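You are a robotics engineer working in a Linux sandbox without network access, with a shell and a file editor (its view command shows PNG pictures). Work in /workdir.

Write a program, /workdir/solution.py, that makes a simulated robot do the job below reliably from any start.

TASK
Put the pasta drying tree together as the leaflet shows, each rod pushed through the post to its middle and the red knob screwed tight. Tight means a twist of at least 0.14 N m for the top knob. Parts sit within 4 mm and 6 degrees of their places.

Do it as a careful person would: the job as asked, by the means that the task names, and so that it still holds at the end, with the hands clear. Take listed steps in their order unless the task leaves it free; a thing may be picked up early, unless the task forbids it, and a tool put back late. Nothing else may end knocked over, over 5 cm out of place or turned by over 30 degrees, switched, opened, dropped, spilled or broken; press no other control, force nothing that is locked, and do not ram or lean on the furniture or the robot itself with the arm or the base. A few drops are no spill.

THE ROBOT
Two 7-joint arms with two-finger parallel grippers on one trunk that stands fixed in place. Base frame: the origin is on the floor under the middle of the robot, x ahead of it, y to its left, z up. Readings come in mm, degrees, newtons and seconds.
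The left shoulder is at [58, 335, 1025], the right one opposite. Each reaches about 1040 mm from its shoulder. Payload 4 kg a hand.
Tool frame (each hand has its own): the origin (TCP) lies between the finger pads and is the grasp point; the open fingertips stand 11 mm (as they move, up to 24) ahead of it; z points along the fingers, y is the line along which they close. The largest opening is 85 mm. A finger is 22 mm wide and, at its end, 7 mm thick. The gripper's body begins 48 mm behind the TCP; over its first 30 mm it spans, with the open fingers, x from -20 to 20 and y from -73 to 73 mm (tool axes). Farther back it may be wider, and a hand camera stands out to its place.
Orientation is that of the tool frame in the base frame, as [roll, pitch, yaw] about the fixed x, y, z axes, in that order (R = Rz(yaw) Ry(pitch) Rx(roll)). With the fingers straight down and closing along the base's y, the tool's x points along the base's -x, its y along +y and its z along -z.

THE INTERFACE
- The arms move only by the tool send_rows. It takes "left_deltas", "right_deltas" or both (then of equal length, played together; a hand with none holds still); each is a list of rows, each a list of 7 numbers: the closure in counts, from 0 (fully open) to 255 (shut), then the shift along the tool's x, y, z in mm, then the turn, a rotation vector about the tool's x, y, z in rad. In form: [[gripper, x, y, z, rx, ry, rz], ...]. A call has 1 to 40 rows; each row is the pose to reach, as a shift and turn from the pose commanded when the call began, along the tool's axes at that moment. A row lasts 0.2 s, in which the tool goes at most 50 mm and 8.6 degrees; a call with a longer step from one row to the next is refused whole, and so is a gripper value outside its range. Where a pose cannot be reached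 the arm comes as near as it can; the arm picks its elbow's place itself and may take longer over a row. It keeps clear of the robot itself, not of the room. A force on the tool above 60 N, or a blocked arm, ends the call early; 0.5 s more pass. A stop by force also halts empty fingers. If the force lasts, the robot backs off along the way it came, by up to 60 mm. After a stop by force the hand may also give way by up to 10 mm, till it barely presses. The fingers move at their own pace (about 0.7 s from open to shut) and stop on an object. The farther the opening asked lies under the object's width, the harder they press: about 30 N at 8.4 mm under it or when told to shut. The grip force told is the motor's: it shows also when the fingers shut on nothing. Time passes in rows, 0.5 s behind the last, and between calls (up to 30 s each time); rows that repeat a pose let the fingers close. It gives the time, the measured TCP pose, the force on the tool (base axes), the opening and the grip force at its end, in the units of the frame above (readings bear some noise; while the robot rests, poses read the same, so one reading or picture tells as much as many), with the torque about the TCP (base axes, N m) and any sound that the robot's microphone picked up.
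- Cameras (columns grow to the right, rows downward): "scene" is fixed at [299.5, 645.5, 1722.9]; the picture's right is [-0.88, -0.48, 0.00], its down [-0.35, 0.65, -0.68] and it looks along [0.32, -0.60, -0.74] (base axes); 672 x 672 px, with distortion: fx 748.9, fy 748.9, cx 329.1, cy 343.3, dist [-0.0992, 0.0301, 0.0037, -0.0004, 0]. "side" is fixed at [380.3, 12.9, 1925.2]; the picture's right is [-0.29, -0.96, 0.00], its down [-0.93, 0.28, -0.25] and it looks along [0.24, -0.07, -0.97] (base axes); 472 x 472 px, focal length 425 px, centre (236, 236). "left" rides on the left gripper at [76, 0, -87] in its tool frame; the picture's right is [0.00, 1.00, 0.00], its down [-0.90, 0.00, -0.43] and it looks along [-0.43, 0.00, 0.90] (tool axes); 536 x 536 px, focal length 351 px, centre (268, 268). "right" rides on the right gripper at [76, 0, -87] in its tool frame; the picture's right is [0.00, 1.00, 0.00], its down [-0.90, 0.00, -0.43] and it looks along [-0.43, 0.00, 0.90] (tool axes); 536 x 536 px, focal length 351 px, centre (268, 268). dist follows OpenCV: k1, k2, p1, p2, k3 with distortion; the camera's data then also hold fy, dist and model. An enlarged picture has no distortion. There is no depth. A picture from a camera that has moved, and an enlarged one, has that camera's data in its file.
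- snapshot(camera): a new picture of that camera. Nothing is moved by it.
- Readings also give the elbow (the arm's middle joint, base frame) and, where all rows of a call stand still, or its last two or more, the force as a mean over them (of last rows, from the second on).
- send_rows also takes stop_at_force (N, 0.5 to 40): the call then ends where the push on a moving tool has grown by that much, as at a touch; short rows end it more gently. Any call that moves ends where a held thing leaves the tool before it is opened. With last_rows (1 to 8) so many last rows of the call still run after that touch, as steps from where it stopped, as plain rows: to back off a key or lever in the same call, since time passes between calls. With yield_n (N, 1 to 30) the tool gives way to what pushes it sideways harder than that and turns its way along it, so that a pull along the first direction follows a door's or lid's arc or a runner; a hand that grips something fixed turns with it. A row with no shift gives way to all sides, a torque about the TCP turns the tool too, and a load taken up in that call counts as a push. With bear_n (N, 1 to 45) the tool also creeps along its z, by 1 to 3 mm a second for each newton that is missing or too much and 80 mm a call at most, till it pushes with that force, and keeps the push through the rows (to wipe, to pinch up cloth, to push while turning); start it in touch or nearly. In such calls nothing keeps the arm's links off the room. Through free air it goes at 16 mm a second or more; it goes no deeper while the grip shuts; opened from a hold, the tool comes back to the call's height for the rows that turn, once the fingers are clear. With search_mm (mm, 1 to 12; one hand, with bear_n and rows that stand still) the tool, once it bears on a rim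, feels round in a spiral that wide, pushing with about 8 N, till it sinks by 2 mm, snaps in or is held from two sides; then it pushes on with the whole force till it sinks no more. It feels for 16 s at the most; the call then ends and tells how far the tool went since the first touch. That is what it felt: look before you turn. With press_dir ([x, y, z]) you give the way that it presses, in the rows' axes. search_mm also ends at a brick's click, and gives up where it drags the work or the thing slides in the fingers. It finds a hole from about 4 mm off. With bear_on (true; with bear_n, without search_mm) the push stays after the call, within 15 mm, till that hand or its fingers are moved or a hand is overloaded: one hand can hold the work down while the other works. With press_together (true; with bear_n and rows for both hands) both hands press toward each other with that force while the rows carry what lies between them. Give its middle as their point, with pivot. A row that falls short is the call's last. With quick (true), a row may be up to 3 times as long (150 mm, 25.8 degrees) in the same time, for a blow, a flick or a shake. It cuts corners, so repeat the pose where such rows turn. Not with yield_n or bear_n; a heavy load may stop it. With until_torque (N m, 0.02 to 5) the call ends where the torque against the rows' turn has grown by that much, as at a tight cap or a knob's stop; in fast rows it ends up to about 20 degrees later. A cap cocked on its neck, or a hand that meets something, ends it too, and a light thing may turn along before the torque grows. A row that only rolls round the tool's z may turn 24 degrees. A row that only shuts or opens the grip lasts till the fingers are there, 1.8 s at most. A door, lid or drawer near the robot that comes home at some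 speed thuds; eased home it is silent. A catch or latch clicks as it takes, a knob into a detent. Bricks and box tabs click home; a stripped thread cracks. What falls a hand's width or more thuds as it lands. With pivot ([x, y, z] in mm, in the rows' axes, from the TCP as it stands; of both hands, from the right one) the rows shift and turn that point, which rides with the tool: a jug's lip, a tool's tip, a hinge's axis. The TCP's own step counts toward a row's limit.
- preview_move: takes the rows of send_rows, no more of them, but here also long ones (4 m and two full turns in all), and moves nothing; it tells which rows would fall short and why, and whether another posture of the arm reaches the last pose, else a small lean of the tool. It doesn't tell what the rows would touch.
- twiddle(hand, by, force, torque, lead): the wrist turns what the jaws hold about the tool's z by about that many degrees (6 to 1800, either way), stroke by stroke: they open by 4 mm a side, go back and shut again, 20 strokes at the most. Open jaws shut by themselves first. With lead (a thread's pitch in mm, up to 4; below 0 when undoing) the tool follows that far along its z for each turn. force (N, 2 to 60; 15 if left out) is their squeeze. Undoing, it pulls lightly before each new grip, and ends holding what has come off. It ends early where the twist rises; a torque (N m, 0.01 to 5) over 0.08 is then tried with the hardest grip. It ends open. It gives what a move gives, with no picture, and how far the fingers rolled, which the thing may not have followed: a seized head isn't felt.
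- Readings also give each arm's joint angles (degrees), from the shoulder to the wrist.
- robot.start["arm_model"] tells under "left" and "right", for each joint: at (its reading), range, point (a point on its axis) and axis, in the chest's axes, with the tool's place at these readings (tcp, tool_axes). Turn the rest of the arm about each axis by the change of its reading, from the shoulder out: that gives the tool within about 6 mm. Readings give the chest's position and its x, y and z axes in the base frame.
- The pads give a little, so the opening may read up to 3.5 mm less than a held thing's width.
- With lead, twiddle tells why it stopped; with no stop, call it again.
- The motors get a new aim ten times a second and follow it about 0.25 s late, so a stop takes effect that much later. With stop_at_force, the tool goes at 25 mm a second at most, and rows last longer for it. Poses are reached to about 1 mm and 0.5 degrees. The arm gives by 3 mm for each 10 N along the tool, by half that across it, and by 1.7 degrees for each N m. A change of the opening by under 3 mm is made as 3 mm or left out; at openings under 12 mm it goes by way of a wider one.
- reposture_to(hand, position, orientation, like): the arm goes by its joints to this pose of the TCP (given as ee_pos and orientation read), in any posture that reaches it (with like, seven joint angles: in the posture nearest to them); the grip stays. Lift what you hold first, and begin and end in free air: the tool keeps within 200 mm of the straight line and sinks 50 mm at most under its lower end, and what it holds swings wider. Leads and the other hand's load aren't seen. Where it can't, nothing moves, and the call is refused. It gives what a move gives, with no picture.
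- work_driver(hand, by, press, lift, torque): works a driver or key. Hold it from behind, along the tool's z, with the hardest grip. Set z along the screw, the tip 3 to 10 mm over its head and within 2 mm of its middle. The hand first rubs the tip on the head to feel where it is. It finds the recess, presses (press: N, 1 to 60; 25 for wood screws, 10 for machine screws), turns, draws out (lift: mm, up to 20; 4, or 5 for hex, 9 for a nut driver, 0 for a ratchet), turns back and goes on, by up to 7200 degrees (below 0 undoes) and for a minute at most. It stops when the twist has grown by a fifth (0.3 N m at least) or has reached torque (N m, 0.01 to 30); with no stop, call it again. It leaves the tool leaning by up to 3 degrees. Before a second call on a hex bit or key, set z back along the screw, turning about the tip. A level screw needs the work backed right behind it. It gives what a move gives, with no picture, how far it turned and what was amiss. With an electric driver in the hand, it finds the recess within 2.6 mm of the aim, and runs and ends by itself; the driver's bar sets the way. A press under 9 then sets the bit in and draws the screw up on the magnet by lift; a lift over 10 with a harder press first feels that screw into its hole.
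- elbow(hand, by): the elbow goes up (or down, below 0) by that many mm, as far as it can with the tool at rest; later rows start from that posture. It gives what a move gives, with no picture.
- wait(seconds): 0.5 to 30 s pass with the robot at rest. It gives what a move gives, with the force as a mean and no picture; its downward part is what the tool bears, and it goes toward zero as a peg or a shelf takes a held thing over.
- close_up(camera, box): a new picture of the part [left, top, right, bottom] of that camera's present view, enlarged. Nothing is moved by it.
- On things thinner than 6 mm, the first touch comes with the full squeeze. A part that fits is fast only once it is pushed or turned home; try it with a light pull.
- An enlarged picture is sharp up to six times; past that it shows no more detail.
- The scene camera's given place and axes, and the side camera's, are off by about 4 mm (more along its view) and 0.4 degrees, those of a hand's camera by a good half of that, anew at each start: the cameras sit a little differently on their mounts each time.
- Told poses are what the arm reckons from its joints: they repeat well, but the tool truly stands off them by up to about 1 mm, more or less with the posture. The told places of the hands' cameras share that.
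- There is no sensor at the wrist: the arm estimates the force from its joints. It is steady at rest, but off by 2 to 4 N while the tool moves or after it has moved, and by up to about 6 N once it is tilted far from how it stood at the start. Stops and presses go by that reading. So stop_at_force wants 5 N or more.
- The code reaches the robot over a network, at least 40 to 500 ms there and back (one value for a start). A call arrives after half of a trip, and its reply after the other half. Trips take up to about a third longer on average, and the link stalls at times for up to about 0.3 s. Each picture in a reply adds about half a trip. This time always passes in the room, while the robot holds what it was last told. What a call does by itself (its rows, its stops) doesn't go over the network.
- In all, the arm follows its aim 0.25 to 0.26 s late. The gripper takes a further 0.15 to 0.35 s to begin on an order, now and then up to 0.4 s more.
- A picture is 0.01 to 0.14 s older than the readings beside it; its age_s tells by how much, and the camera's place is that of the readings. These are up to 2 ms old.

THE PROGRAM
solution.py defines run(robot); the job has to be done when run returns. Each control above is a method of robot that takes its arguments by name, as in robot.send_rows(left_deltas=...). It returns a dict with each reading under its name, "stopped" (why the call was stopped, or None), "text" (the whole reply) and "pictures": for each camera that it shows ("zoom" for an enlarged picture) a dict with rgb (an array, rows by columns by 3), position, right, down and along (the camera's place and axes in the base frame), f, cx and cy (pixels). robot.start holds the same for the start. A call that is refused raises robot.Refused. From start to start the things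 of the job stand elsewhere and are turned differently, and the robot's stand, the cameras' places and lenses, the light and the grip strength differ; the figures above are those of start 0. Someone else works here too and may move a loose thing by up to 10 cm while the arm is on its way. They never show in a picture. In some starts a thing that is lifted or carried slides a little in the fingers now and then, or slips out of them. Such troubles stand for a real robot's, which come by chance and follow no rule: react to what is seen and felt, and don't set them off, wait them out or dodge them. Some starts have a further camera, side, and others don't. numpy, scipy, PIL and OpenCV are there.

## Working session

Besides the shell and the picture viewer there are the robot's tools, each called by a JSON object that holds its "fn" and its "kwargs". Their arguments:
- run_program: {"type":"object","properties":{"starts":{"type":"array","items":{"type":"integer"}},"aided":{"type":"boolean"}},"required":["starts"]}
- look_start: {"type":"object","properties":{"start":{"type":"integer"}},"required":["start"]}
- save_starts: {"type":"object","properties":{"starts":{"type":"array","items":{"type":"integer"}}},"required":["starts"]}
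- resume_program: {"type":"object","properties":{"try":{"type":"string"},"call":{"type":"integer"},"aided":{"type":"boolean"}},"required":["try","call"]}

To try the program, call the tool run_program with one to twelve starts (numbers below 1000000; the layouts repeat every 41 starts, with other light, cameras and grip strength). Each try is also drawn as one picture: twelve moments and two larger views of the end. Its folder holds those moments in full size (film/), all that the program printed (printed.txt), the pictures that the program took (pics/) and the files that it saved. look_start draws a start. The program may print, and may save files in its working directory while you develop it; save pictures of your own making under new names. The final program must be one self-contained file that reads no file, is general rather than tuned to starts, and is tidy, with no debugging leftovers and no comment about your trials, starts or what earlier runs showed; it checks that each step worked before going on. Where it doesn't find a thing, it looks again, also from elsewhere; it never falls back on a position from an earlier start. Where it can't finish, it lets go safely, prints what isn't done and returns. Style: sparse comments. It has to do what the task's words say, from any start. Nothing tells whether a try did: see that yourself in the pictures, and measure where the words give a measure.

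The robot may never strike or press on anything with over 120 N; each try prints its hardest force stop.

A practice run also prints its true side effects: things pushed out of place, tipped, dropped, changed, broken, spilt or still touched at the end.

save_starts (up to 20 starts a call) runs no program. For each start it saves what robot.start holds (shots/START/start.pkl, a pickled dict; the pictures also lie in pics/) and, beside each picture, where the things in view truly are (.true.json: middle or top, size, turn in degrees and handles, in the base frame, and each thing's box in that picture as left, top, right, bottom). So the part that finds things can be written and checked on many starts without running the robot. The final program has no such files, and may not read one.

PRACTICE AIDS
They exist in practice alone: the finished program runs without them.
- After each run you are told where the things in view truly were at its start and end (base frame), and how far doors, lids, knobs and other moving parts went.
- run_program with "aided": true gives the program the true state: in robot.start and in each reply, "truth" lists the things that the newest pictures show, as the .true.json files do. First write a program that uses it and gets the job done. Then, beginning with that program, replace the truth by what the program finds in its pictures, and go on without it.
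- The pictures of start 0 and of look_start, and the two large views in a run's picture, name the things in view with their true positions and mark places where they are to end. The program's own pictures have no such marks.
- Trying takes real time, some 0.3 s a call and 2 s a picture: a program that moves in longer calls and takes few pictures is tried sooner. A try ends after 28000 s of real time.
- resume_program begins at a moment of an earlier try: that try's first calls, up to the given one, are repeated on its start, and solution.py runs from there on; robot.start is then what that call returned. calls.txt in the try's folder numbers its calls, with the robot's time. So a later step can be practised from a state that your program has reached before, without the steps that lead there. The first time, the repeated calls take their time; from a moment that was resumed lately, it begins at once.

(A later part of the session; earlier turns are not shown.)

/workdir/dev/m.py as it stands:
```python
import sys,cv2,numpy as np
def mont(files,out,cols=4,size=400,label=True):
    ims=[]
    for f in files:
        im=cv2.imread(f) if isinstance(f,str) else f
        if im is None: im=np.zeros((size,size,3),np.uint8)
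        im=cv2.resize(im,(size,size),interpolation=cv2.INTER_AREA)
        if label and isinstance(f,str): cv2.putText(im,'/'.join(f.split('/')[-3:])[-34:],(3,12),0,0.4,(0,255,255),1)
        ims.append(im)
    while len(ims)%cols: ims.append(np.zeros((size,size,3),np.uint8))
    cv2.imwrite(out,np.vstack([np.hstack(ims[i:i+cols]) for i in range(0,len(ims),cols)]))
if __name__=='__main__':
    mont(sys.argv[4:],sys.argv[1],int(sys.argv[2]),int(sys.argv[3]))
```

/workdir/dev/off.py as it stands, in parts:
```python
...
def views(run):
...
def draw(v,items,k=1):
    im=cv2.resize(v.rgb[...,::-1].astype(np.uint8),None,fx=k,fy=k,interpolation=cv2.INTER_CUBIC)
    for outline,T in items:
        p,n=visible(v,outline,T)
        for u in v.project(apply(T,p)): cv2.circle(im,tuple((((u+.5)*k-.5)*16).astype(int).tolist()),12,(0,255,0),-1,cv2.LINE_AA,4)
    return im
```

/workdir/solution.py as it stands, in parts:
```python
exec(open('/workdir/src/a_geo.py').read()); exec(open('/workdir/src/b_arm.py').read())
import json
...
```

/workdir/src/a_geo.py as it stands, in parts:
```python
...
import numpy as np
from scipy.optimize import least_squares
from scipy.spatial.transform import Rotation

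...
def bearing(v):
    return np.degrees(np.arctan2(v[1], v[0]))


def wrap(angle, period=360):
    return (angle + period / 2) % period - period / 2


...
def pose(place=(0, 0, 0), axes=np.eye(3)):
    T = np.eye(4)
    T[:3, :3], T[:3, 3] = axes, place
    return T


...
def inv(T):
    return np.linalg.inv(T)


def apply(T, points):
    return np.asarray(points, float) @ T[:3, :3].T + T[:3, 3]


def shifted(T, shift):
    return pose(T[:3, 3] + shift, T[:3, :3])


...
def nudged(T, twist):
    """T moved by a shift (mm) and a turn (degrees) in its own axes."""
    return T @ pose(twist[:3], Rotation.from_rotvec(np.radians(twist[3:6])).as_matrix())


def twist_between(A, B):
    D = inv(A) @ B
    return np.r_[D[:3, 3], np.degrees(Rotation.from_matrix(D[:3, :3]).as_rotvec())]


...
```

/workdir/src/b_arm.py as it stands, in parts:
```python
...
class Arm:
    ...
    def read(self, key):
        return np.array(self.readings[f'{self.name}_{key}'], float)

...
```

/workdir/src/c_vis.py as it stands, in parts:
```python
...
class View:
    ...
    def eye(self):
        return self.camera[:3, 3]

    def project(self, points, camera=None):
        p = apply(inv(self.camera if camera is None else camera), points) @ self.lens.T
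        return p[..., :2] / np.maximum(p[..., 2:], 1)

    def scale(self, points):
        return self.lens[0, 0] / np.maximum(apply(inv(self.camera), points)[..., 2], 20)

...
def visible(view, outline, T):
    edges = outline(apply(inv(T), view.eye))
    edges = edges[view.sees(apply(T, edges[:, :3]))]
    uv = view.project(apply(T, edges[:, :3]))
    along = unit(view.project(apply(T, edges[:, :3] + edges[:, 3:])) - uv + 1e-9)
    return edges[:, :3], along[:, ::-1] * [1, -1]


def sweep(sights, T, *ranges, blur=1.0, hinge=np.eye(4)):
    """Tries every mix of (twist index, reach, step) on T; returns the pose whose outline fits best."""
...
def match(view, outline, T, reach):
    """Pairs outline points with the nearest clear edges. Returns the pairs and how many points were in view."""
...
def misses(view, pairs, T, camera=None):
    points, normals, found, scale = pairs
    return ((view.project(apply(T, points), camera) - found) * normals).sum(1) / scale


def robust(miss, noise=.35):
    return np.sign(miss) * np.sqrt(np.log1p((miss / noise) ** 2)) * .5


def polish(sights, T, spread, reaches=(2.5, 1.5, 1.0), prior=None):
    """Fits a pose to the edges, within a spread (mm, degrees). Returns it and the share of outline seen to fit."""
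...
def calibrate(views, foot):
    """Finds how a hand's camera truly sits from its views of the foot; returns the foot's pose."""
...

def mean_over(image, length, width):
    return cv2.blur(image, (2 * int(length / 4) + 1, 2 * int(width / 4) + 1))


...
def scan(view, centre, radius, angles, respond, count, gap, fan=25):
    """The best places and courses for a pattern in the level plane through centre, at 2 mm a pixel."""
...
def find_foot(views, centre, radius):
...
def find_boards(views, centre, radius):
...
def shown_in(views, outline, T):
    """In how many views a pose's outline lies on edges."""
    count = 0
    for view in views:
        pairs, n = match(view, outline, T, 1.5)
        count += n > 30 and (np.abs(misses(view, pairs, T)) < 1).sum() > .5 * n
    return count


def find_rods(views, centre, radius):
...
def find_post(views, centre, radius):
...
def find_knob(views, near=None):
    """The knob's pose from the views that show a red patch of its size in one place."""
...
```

View /tmp/a.png

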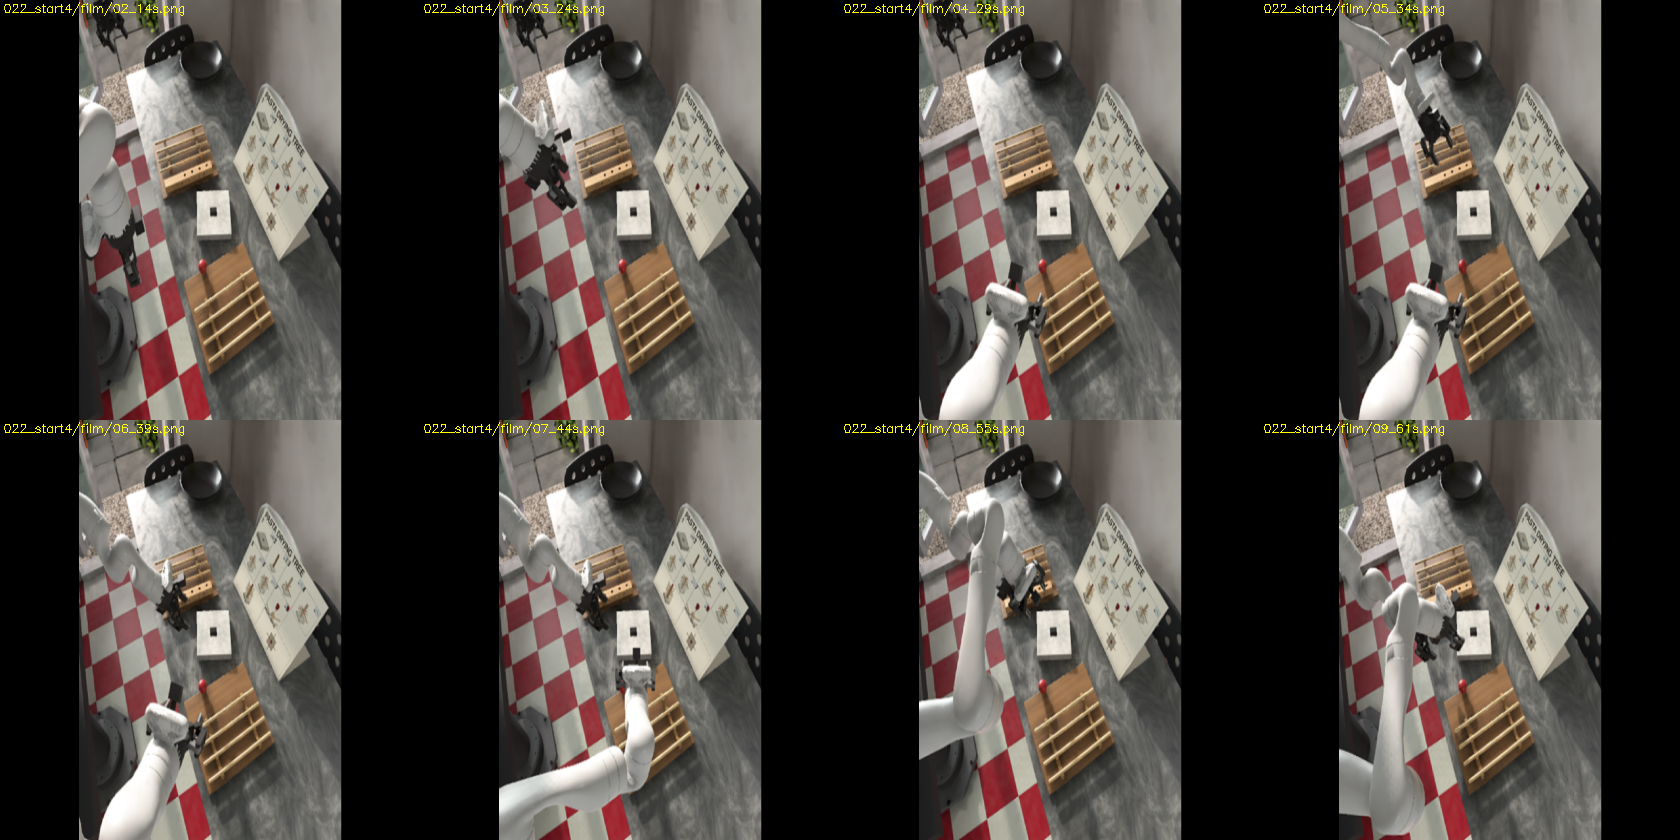

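```bash
cd /workdir/dev; cat > t_all.py <<'E'
from off import *
from m import mont
ims=[]
for run in sorted(glob.glob('/workdir/runs/022_*')):
    V,T=views(run); S=[v for v in V if v.tag.startswith('survey')]
    tr=lambda n:[t for t in T if t['name']==n]
    t0=time.time(); C=np.array([700,0,770.])
    F=find_foot(S,C,300); ft=tr('marble foot')[0]
    err=lambda F:np.r_[F[:3,3]-ft['centre']-[0,0,15],wrap(bearing(F[:3,0])-ft['yaw'],90)].round(1)
    out=f'{run[-7:]} foot {err(F)}'
    for n in('left','right'):
        out+=f" {err(calibrate([v for v in V if v.arm.name==n and v.tag=='cal'],F))}"
    print(out,round(time.time()-t0,1)); t0=time.time()
    B=find_boards(S[::2],np.array([700,0,750.]),500)
    bt=tr('rod board')+tr('post board')
    print('  boards',[min([np.r_[b[:2,3]-t['centre'][:2],wrap(bearing(b[:3,0])-t['yaw']-90,180)].round(1) for t in bt],key=lambda e:abs(e).sum()) for b in B],round(time.time()-t0,1)); t0=time.time()
    R=[]
    for k,s in((0,1),(2,-1)): R+=find_rods(S[k:k+2],np.array([700,300*s,769.]),320)
    E=np.array([min([np.r_[r[:3,3]-t['centre'],wrap(bearing(r[:3,2])-t['yaw']-90,180),np.degrees(r[2,2])] for t in tr('drying rod')],key=lambda e:abs(e[:3]).sum()) for r in R])
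    print('  rods',len(R),E.mean(0),np.abs(E).max(0),round(time.time()-t0,1)); t0=time.time()
    P=find_post(S[:2],np.array([700,200,782.]),320); pt=tr('drilled post')[0]
    print('  post',None if P is None else (apply(P,131*UP)-pt['centre'],round(wrap(bearing(P[:3,2])-pt['yaw']-90),1),P[2,:3]),round(time.time()-t0,1)); t0=time.time()
    kt=tr('top knob')[0]
    for vs in(S,[v for v in V if v.arm.name=='right']):
        K=find_knob(vs)
        print('  knob',None if K is None else (apply(K,20*UP)-kt['centre'],round(np.degrees(np.arccos(K[2,2]))),kt['tilt'],round(bearing(K[:3,2])),kt['yaw']),round(time.time()-t0,1)); t0=time.time()
    ims+=[draw(v,[(knob_outline,K)]) for v in V if v.tag=='knob']
mont(ims[:12],'/tmp/a.png',6,280)
E
python3 t_all.py 2>&1 | sed 's/np.float64//g; s/array//g'
```

```text
_start0 foot [-1.7 -2.2  0.  -0.3] [-0.6 -2.   0.1  0.1] [-0.6 -0.1  0.1  0. ] 1.8
  boards [([ 1.8,  6.7, -0.5]), ([-1.1, -1.5,  0.2])] 1.2
  rods 9 [-2.22 -0.21  3.95 -0.17 -0.28] [14.6   5.8  20.43  0.52  0.85] 4.2
  post (([ 0.38, -2.29,  1.05]), (-0.5), ([ 1.  , -0.02, -0.  ])) 3.9
  knob (([ 1.28, -1.07, -2.75]), 154, 0, -51, 163.0) 0.7
  knob (([-1.12, -0.94,  1.69]), 2, 0, 55, 163.0) 0.6
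Traceback (most recent call last):
  File "/workdir/dev/t_all.py", line 10, in <module>
    out=f'{run[-7:]} foot {err(F)}'
                           ~~~^^^
  File "/workdir/dev/t_all.py", line 9, in <lambda>
    err=lambda F:np.r_[F[:3,3]-ft['centre']-[0,0,15],wrap(bearing(F[:3,0])-ft['yaw'],90)].round(1)
                       ~^^^^^^
TypeError: 'NoneType' object is not subscriptable
```

View /tmp/a.png

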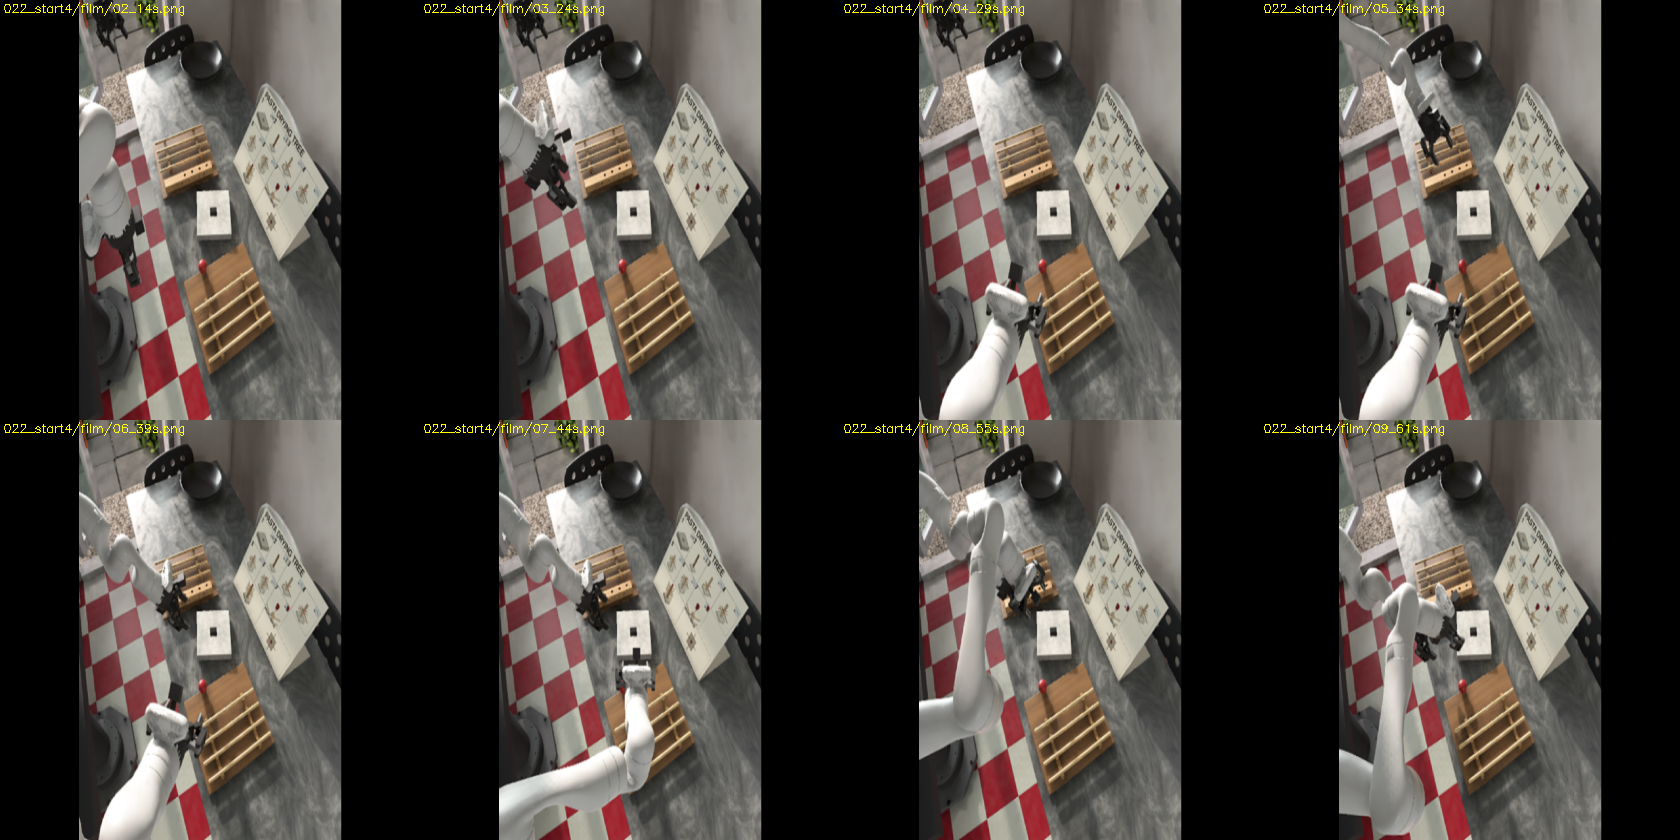

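```bash
cd /workdir/dev; cat >> off.py <<'E'
def crop(v,items,P,half,size=400,pairs=None):
    c=v.project(P); r=half*v.scale(P); k=size/2/r
    M=np.array([[k,0,size/2-k*c[0]],[0,k,size/2-k*c[1]]]); im=cv2.warpAffine(v.rgb[...,::-1].astype(np.uint8),M,(size,size),flags=cv2.INTER_CUBIC)
    for outline,T in items:
        p,n=visible(v,outline,T)
        for u in v.project(apply(T,p)): cv2.circle(im,tuple(((M@np.r_[u,1])*16).astype(int).tolist()),14,(0,255,0),-1,cv2.LINE_AA,4)
    return im
E
cat > t1.py <<'E'
from off import *
from m import mont
ims=[]
for s in (15,0):
    V,T=views(f'/workdir/runs/022_start{s}'); ft=[t for t in T if t['name']=='marble foot'][0]
    for v in V[:4]:
        sights=[(v,foot_outline)]
        sc,H=scan(v,np.array([700,0,770.]),300,range(0,90,10),foot_response,2,(60,60),90)[0]
        H1=sweep(sights,H,(0,12,2),(1,12,2),(5,24,1.5),blur=2); H2,sh=polish(sights,H1,(5,5,3,0,0,3))
        print(ft['centre'],ft['yaw']%90,round(sc,2),[(h[:3,3].round(1),round(bearing(h[:3,0]),1)) for h in(H,H1,H2)],round(sh,2),len(visible(v,foot_outline,H2)[0]))
        ims.append(crop(v,[(foot_outline,H2)],H2[:3,3],130))
mont(ims,'/tmp/a.png',4,400)
E
python3 t1.py | sed 's/np.float64//g; s/array//g'
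```

```text
[654.0, -17.0, 755.0] 86.0 1.02 [(([650.,  -8., 770.]), (0.0)), (([652., -12., 770.]), (-4.5)), (([652., -12., 770.]), (-4.5))] 0.24 189
[654.0, -17.0, 755.0] 86.0 0.72 [(([654.,  -6., 770.]), (0.0)), (([652., -12., 770.]), (-4.5)), (([652., -12., 770.]), (-4.5))] 0.21 189
[654.0, -17.0, 755.0] 86.0 1.13 [(([656., -12., 770.]), (0.0)), (([656., -12., 770.]), (-4.5)), (([656., -12., 770.]), (-4.5))] 0.5 189
[654.0, -17.0, 755.0] 86.0 0.98 [(([654., -10., 770.]), (0.0)), (([652.,  -8., 770.]), (-4.5)), (([652.,  -8., 770.]), (-4.5))] 0.3 189
[676.0, -66.0, 755.0] 89.0 1.09 [(([672., -62., 770.]), (0.0)), (([674., -68., 770.]), (-1.5)), (([674. , -68.8, 769.9]), (-1.1))] 0.66 151
[676.0, -66.0, 755.0] 89.0 0.77 [(([674., -64., 770.]), (0.0)), (([674., -68., 770.]), (-1.5)), (([674.1, -68.8, 769.4]), (-1.1))] 0.65 189
[676.0, -66.0, 755.0] 89.0 1.12 [(([674., -70., 770.]), (0.0)), (([676., -68., 770.]), (-1.5)), (([674.3, -68.2, 771.1]), (-1.3))] 0.77 189
[676.0, -66.0, 755.0] 89.0 0.88 [(([674., -70., 770.]), (0.0)), (([676., -66., 770.]), (-1.5)), (([674.8, -66.8, 770.1]), (-1.1))] 0.76 189
```

View /tmp/a.png

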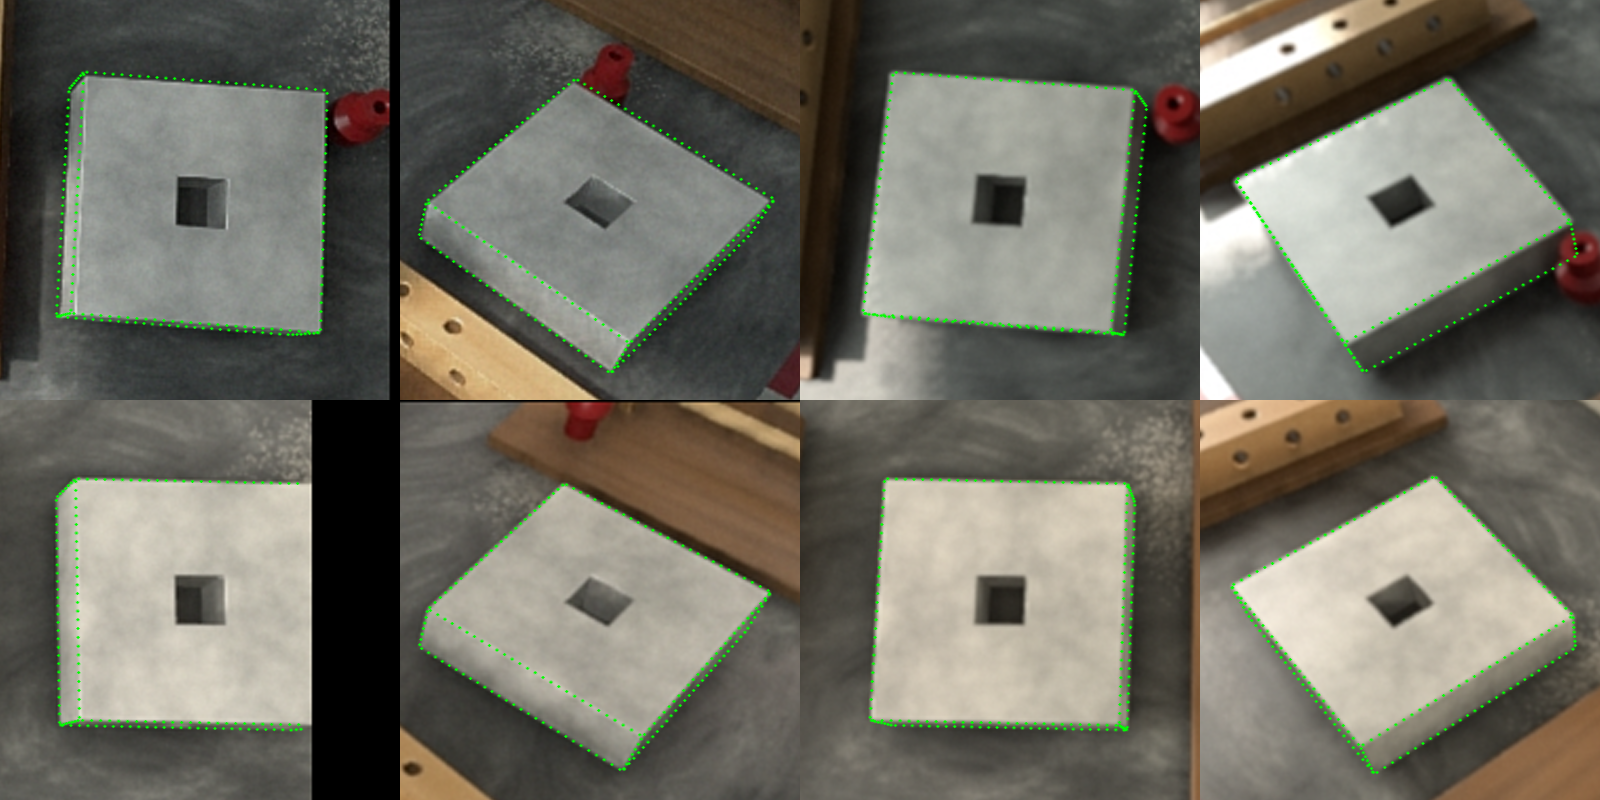

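```bash
cd /workdir/src; python3 - <<'E'
s=open('a_geo.py').read()
s=s.replace("from scipy.optimize import least_squares\n","")
open('a_geo.py','w').write(s)
s=open('c_vis.py').read()
a=s.index('def robust'); b=s.index('def mean_over')
s=s[:a]+'''def solve(residuals, x, noise):
    """Robust least squares; each unknown is counted in units of how far it may be off."""
    r = residuals(x)
    J = np.column_stack([(residuals(x + .01 * e) - r) / .01 for e in np.eye(len(x))])
    step = np.zeros(len(x))
    for _ in range(12):
        weight = .25 / (noise ** 2 + (r + J @ step) ** 2)
        step = -np.linalg.solve(J.T * weight @ J + np.eye(len(x)), J.T * weight @ r + x)
    return x + step


def share_fitting(sights, T):
    good = total = 0
    for view, outline in sights:
        pairs, n = match(view, outline, T, 1.2)
        good += (np.abs(misses(view, pairs, T)) < .5 + .4 / pairs[3]).sum()
        total += n
    return good / max(total, 30)


def polish(sights, T, spread, reaches=(2.5, 1.5, 1.0), prior=None):
    """Fits a pose to the edges, within a spread (mm, degrees). Returns it and the share of its outline that fits."""
    prior = T if prior is None else prior
    free = np.flatnonzero(spread)
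    basis = np.diag(spread).astype(float)[free]
    x = twist_between(prior, T)[free] / np.array(spread, float)[free]
    for reach in reaches:
        found = [(view, match(view, outline, T, reach)[0]) for view, outline in sights]
        x = solve(lambda x: np.concatenate([misses(view, pairs, nudged(prior, x @ basis)) for view, pairs in found]),
                  x, reach / 3)
        T = nudged(prior, x @ basis)
    return T, share_fitting(sights, T)


def calibrate(views, foot):
    """Finds how a hand's camera truly sits from its views of the foot; returns the foot's pose."""
    arm = views[0].arm
    spread = np.r_[2.5, 2.5, 2.5, .3, .3, .3, 5, 5, .7, 2, [.35] * 3 * len(views)]

    def unpack(x):
        x = x * spread
        T = nudged(foot, np.r_[x[6:9], 0, 0, x[9]])
        return nudged(CAMERA, x[:6]) @ inv(CAMERA), T, [shifted(T, slack) for slack in x[10:].reshape(-1, 3)]

    def residuals(x):
        mount, _, places = unpack(x)
        return np.concatenate([misses(view, pairs, T, view.tool @ mount @ view.seat)
                               for view, pairs, T in zip(views, found, places)])
    x = np.zeros(len(spread))
    seen = [polish([(view, foot_outline)], sweep([(view, foot_outline)], foot, (0, 14, 1), (1, 14, 1), (2, 6, 2)),
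                   (5, 5, 3, .5, .5, 2))[0] for view in views]
    for noise in (1.0, .4, .3):
        found = [match(view, foot_outline, T, 1.2)[0] for view, T in zip(views, seen)]
        x = solve(residuals, x, noise)
        arm.mount, T, seen = unpack(x)
    return T, min(share_fitting([(view, foot_outline)], T) for view, T in zip(views, seen))


'''+s[b:]
s=s.replace('''    count = 0
    for view in views:
        pairs, n = match(view, outline, T, 1.5)
        count += n > 30 and (np.abs(misses(view, pairs, T)) < 1).sum() > .5 * n
    return count
''','''    return sum(share_fitting([(view, outline)], T) > .5 for view in views)
''')
open('c_vis.py','w').write(s)
E
cd ../dev; sed -i "s/out+=f\" {err(calibrate(\[v for v in V if v.arm.name==n and v.tag=='cal'\],F))}\"/G,sh=calibrate([v for v in V if v.arm.name==n and v.tag=='cal'],F); out+=f' {err(G)} {sh:.2f}'/" t_all.py;  python3 t_all.py 2>&1 | sed 's/np.float64//g; s/array//g'
```

```text
_start0 foot [-1.2 -0.8  0.  -0.1] [-0.6 -1.9  0.1  0.1] 0.83 [-0.6 -0.1  0.1  0.1] 0.97 1.8
  boards [([ 1.7,  6.8, -0.6]), ([-1.1, -1.5,  0.2])] 1.1
  rods 9 [-2.13 -0.21  3.88 -0.16 -0.31] [14.43  5.84 20.51  0.55  0.69] 4.3
  post (([ 0.3 , -2.22,  0.96]), (-0.5), ([ 1.  , -0.02, -0.  ])) 1.9
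  knob (([ 0.62, -1.02, -0.6 ]), 156, 0, -48, 163.0) 0.6
  knob (([-0.86, -0.81,  1.1 ]), 2, 0, 41, 163.0) 0.5
start15 foot [-2.7  3.7  0.   0. ] [-0.  -0.8 -0.   0.1] 0.95 [-1.   0.2  0.3 -0. ] 0.94 2.0
  boards [([ 1.6,  9.5, -0.2]), ([-0.1,  0.2,  0.5])] 1.3
  rods 9 [-16.07   0.29  -0.29  10.17   0.8 ] [144.74   2.28  13.23  89.93   4.58] 4.1
  post (([-0.12,  1.38,  3.36]), (-0.5), ([ 1.  , -0.01, -0.01])) 1.8
  knob (([-2.6 , -3.55,  7.47]), 14, 180, 133, -25.0) 0.6
  knob (([-1.14, -0.66,  1.15]), 176, 180, -166, -25.0) 0.6
start16 foot [-0.1  3.2  0.  -0.1] [ 0.9  0.1 -0.6 -0.2] 0.96 [ 0.6  0.4 -0.2 -0.4] 0.82 1.7
  boards [([ 0.1, -1.7,  0.3]), ([1.6, 0.9, 0.1])] 0.9
  rods 11 [-19.5   -1.08   4.93  -7.93   0.94] [202.71   6.51  23.61  88.9    9.6 ] 3.5
  post (([0.63, 0.51, 0.6 ]), (0.1), ([ 1.  ,  0.01, -0.  ])) 1.8
  knob (([1.29, 0.81, 0.82]), 1, 0, 117, 39.0) 0.7
  knob (([0.82, 0.66, 0.72]), 5, 0, 70, 39.0) 0.3
start19 foot [-3.2  1.   0.  -0.4] [ 0.5 -0.5 -0.2 -0.6] 0.97 [ 0.1 -0.6 -0.2 -0.2] 0.71 1.8
  boards [([-0.2,  0.2, -0.5]), ([ 2. , -2.4, -0.1])] 0.8
  rods 9 [-21.4   20.09   5.37  -9.64  -1.59] [196.34 183.86  37.51  83.55  15.69] 3.2
  post (([-0.18, -0.46, -0.27]), (-0.7), ([ 1.  ,  0.02, -0.  ])) 1.9
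  knob (([ 1.44, -2.97, -3.18]), 19, 0, 86, 70.0) 0.5
  knob (([ 0.75, -0.99,  0.04]), 4, 0, 40, 70.0) 0.4
_start3 foot [0.9 3.6 0.  0.1] [ 1.1  0.4 -0.1  0. ] 0.97 [1.1 0.5 0.1 0.1] 0.98 1.8
  boards [([ 3.5, -0.5, -0.2]), ([ 0.8, 13.2, -0.3])] 0.9
  rods 11 [42.79  0.71 -2.51 14.62  0.09] [247.98 251.45  26.13  81.42   0.38] 3.4
  post (([ 2.03, -0.14, -0.5 ]), (-0.0), ([1.  , 0.01, 0.01])) 1.8
  knob (([1.46, 0.71, 0.55]), 1, 0, 67, 93.0) 0.6
  knob (([3.35, 1.46, 2.41]), 34, 0, -155, 93.0) 0.4
_start4 foot [2.  1.4 0.  0.6] [-0.8 -0.9 -0.3  0.5] 0.87 [-0.3  0.2  0.2  0.6] 0.80 1.5
  boards [([ 1.9,  0.6, -0.4]), ([0.8, 0.1, 0.5])] 0.8
  rods 11 [ 0.69 -0.38 -2.29  0.1   0.3 ] [14.51  5.05 27.07  0.58  0.8 ] 3.2
  post (([-0.36,  0.07,  4.41]), (0.4), ([ 1.,  0., -0.])) 1.6
  knob (([0.42, 0.71, 3.15]), 7, 0, 123, 23.0) 0.7
  knob (([-172.91,  -34.84,  181.42]), 49, 0, 171, 23.0) 0.3
start52 foot [-0.  -6.7  0.  -0.3] [-0.3 -0.5 -0.3  0.2] 0.84 [ 0.7 -1.  -0.  -0.3] 0.98 1.7
  boards [([ 0.5, -0.2, -0.5]), ([-0.6, -0.3,  0. ])] 0.9
  rods 9 [-16.7   -1.86  -1.32 -10.23   0.76] [145.82  13.77   8.62  89.52   7.95] 3.8
  post (([-0.48, -0.84,  1.73]), (0.0), ([ 1.  , -0.02, -0.  ])) 1.7
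  knob (([ 5.13,  1.62, -7.87]), 70, 73, -112, 107.0) 0.6
  knob (([ 0.69, -2.29,  0.18]), 77, 73, -107, 107.0) 0.5
_start7 foot [ 1.5  0.2  0.  -0. ] [ 0.6 -1.1 -0.1 -0.6] 0.97 [ 1.1 -0.1  0.1 -0.1] 0.81 1.5
  boards [([1.1, 0.4, 0.5]), ([  1.6, -11.1,  -0.3])] 0.7
  rods 9 [-0.41 -0.97  2.82  0.19 -0.1 ] [13.79  6.72 21.8   0.67  0.54] 2.9
  post (([ 1.57, -1.41,  0.13]), (-0.2), ([1.  , 0.02, 0.  ])) 1.6
  knob (([-1.52, -0.17,  1.69]), 87, 87, 135, -149.0) 0.6
  knob (([ 2.51,  1.76, -4.01]), 56, 87, 158, -149.0) 0.5
```

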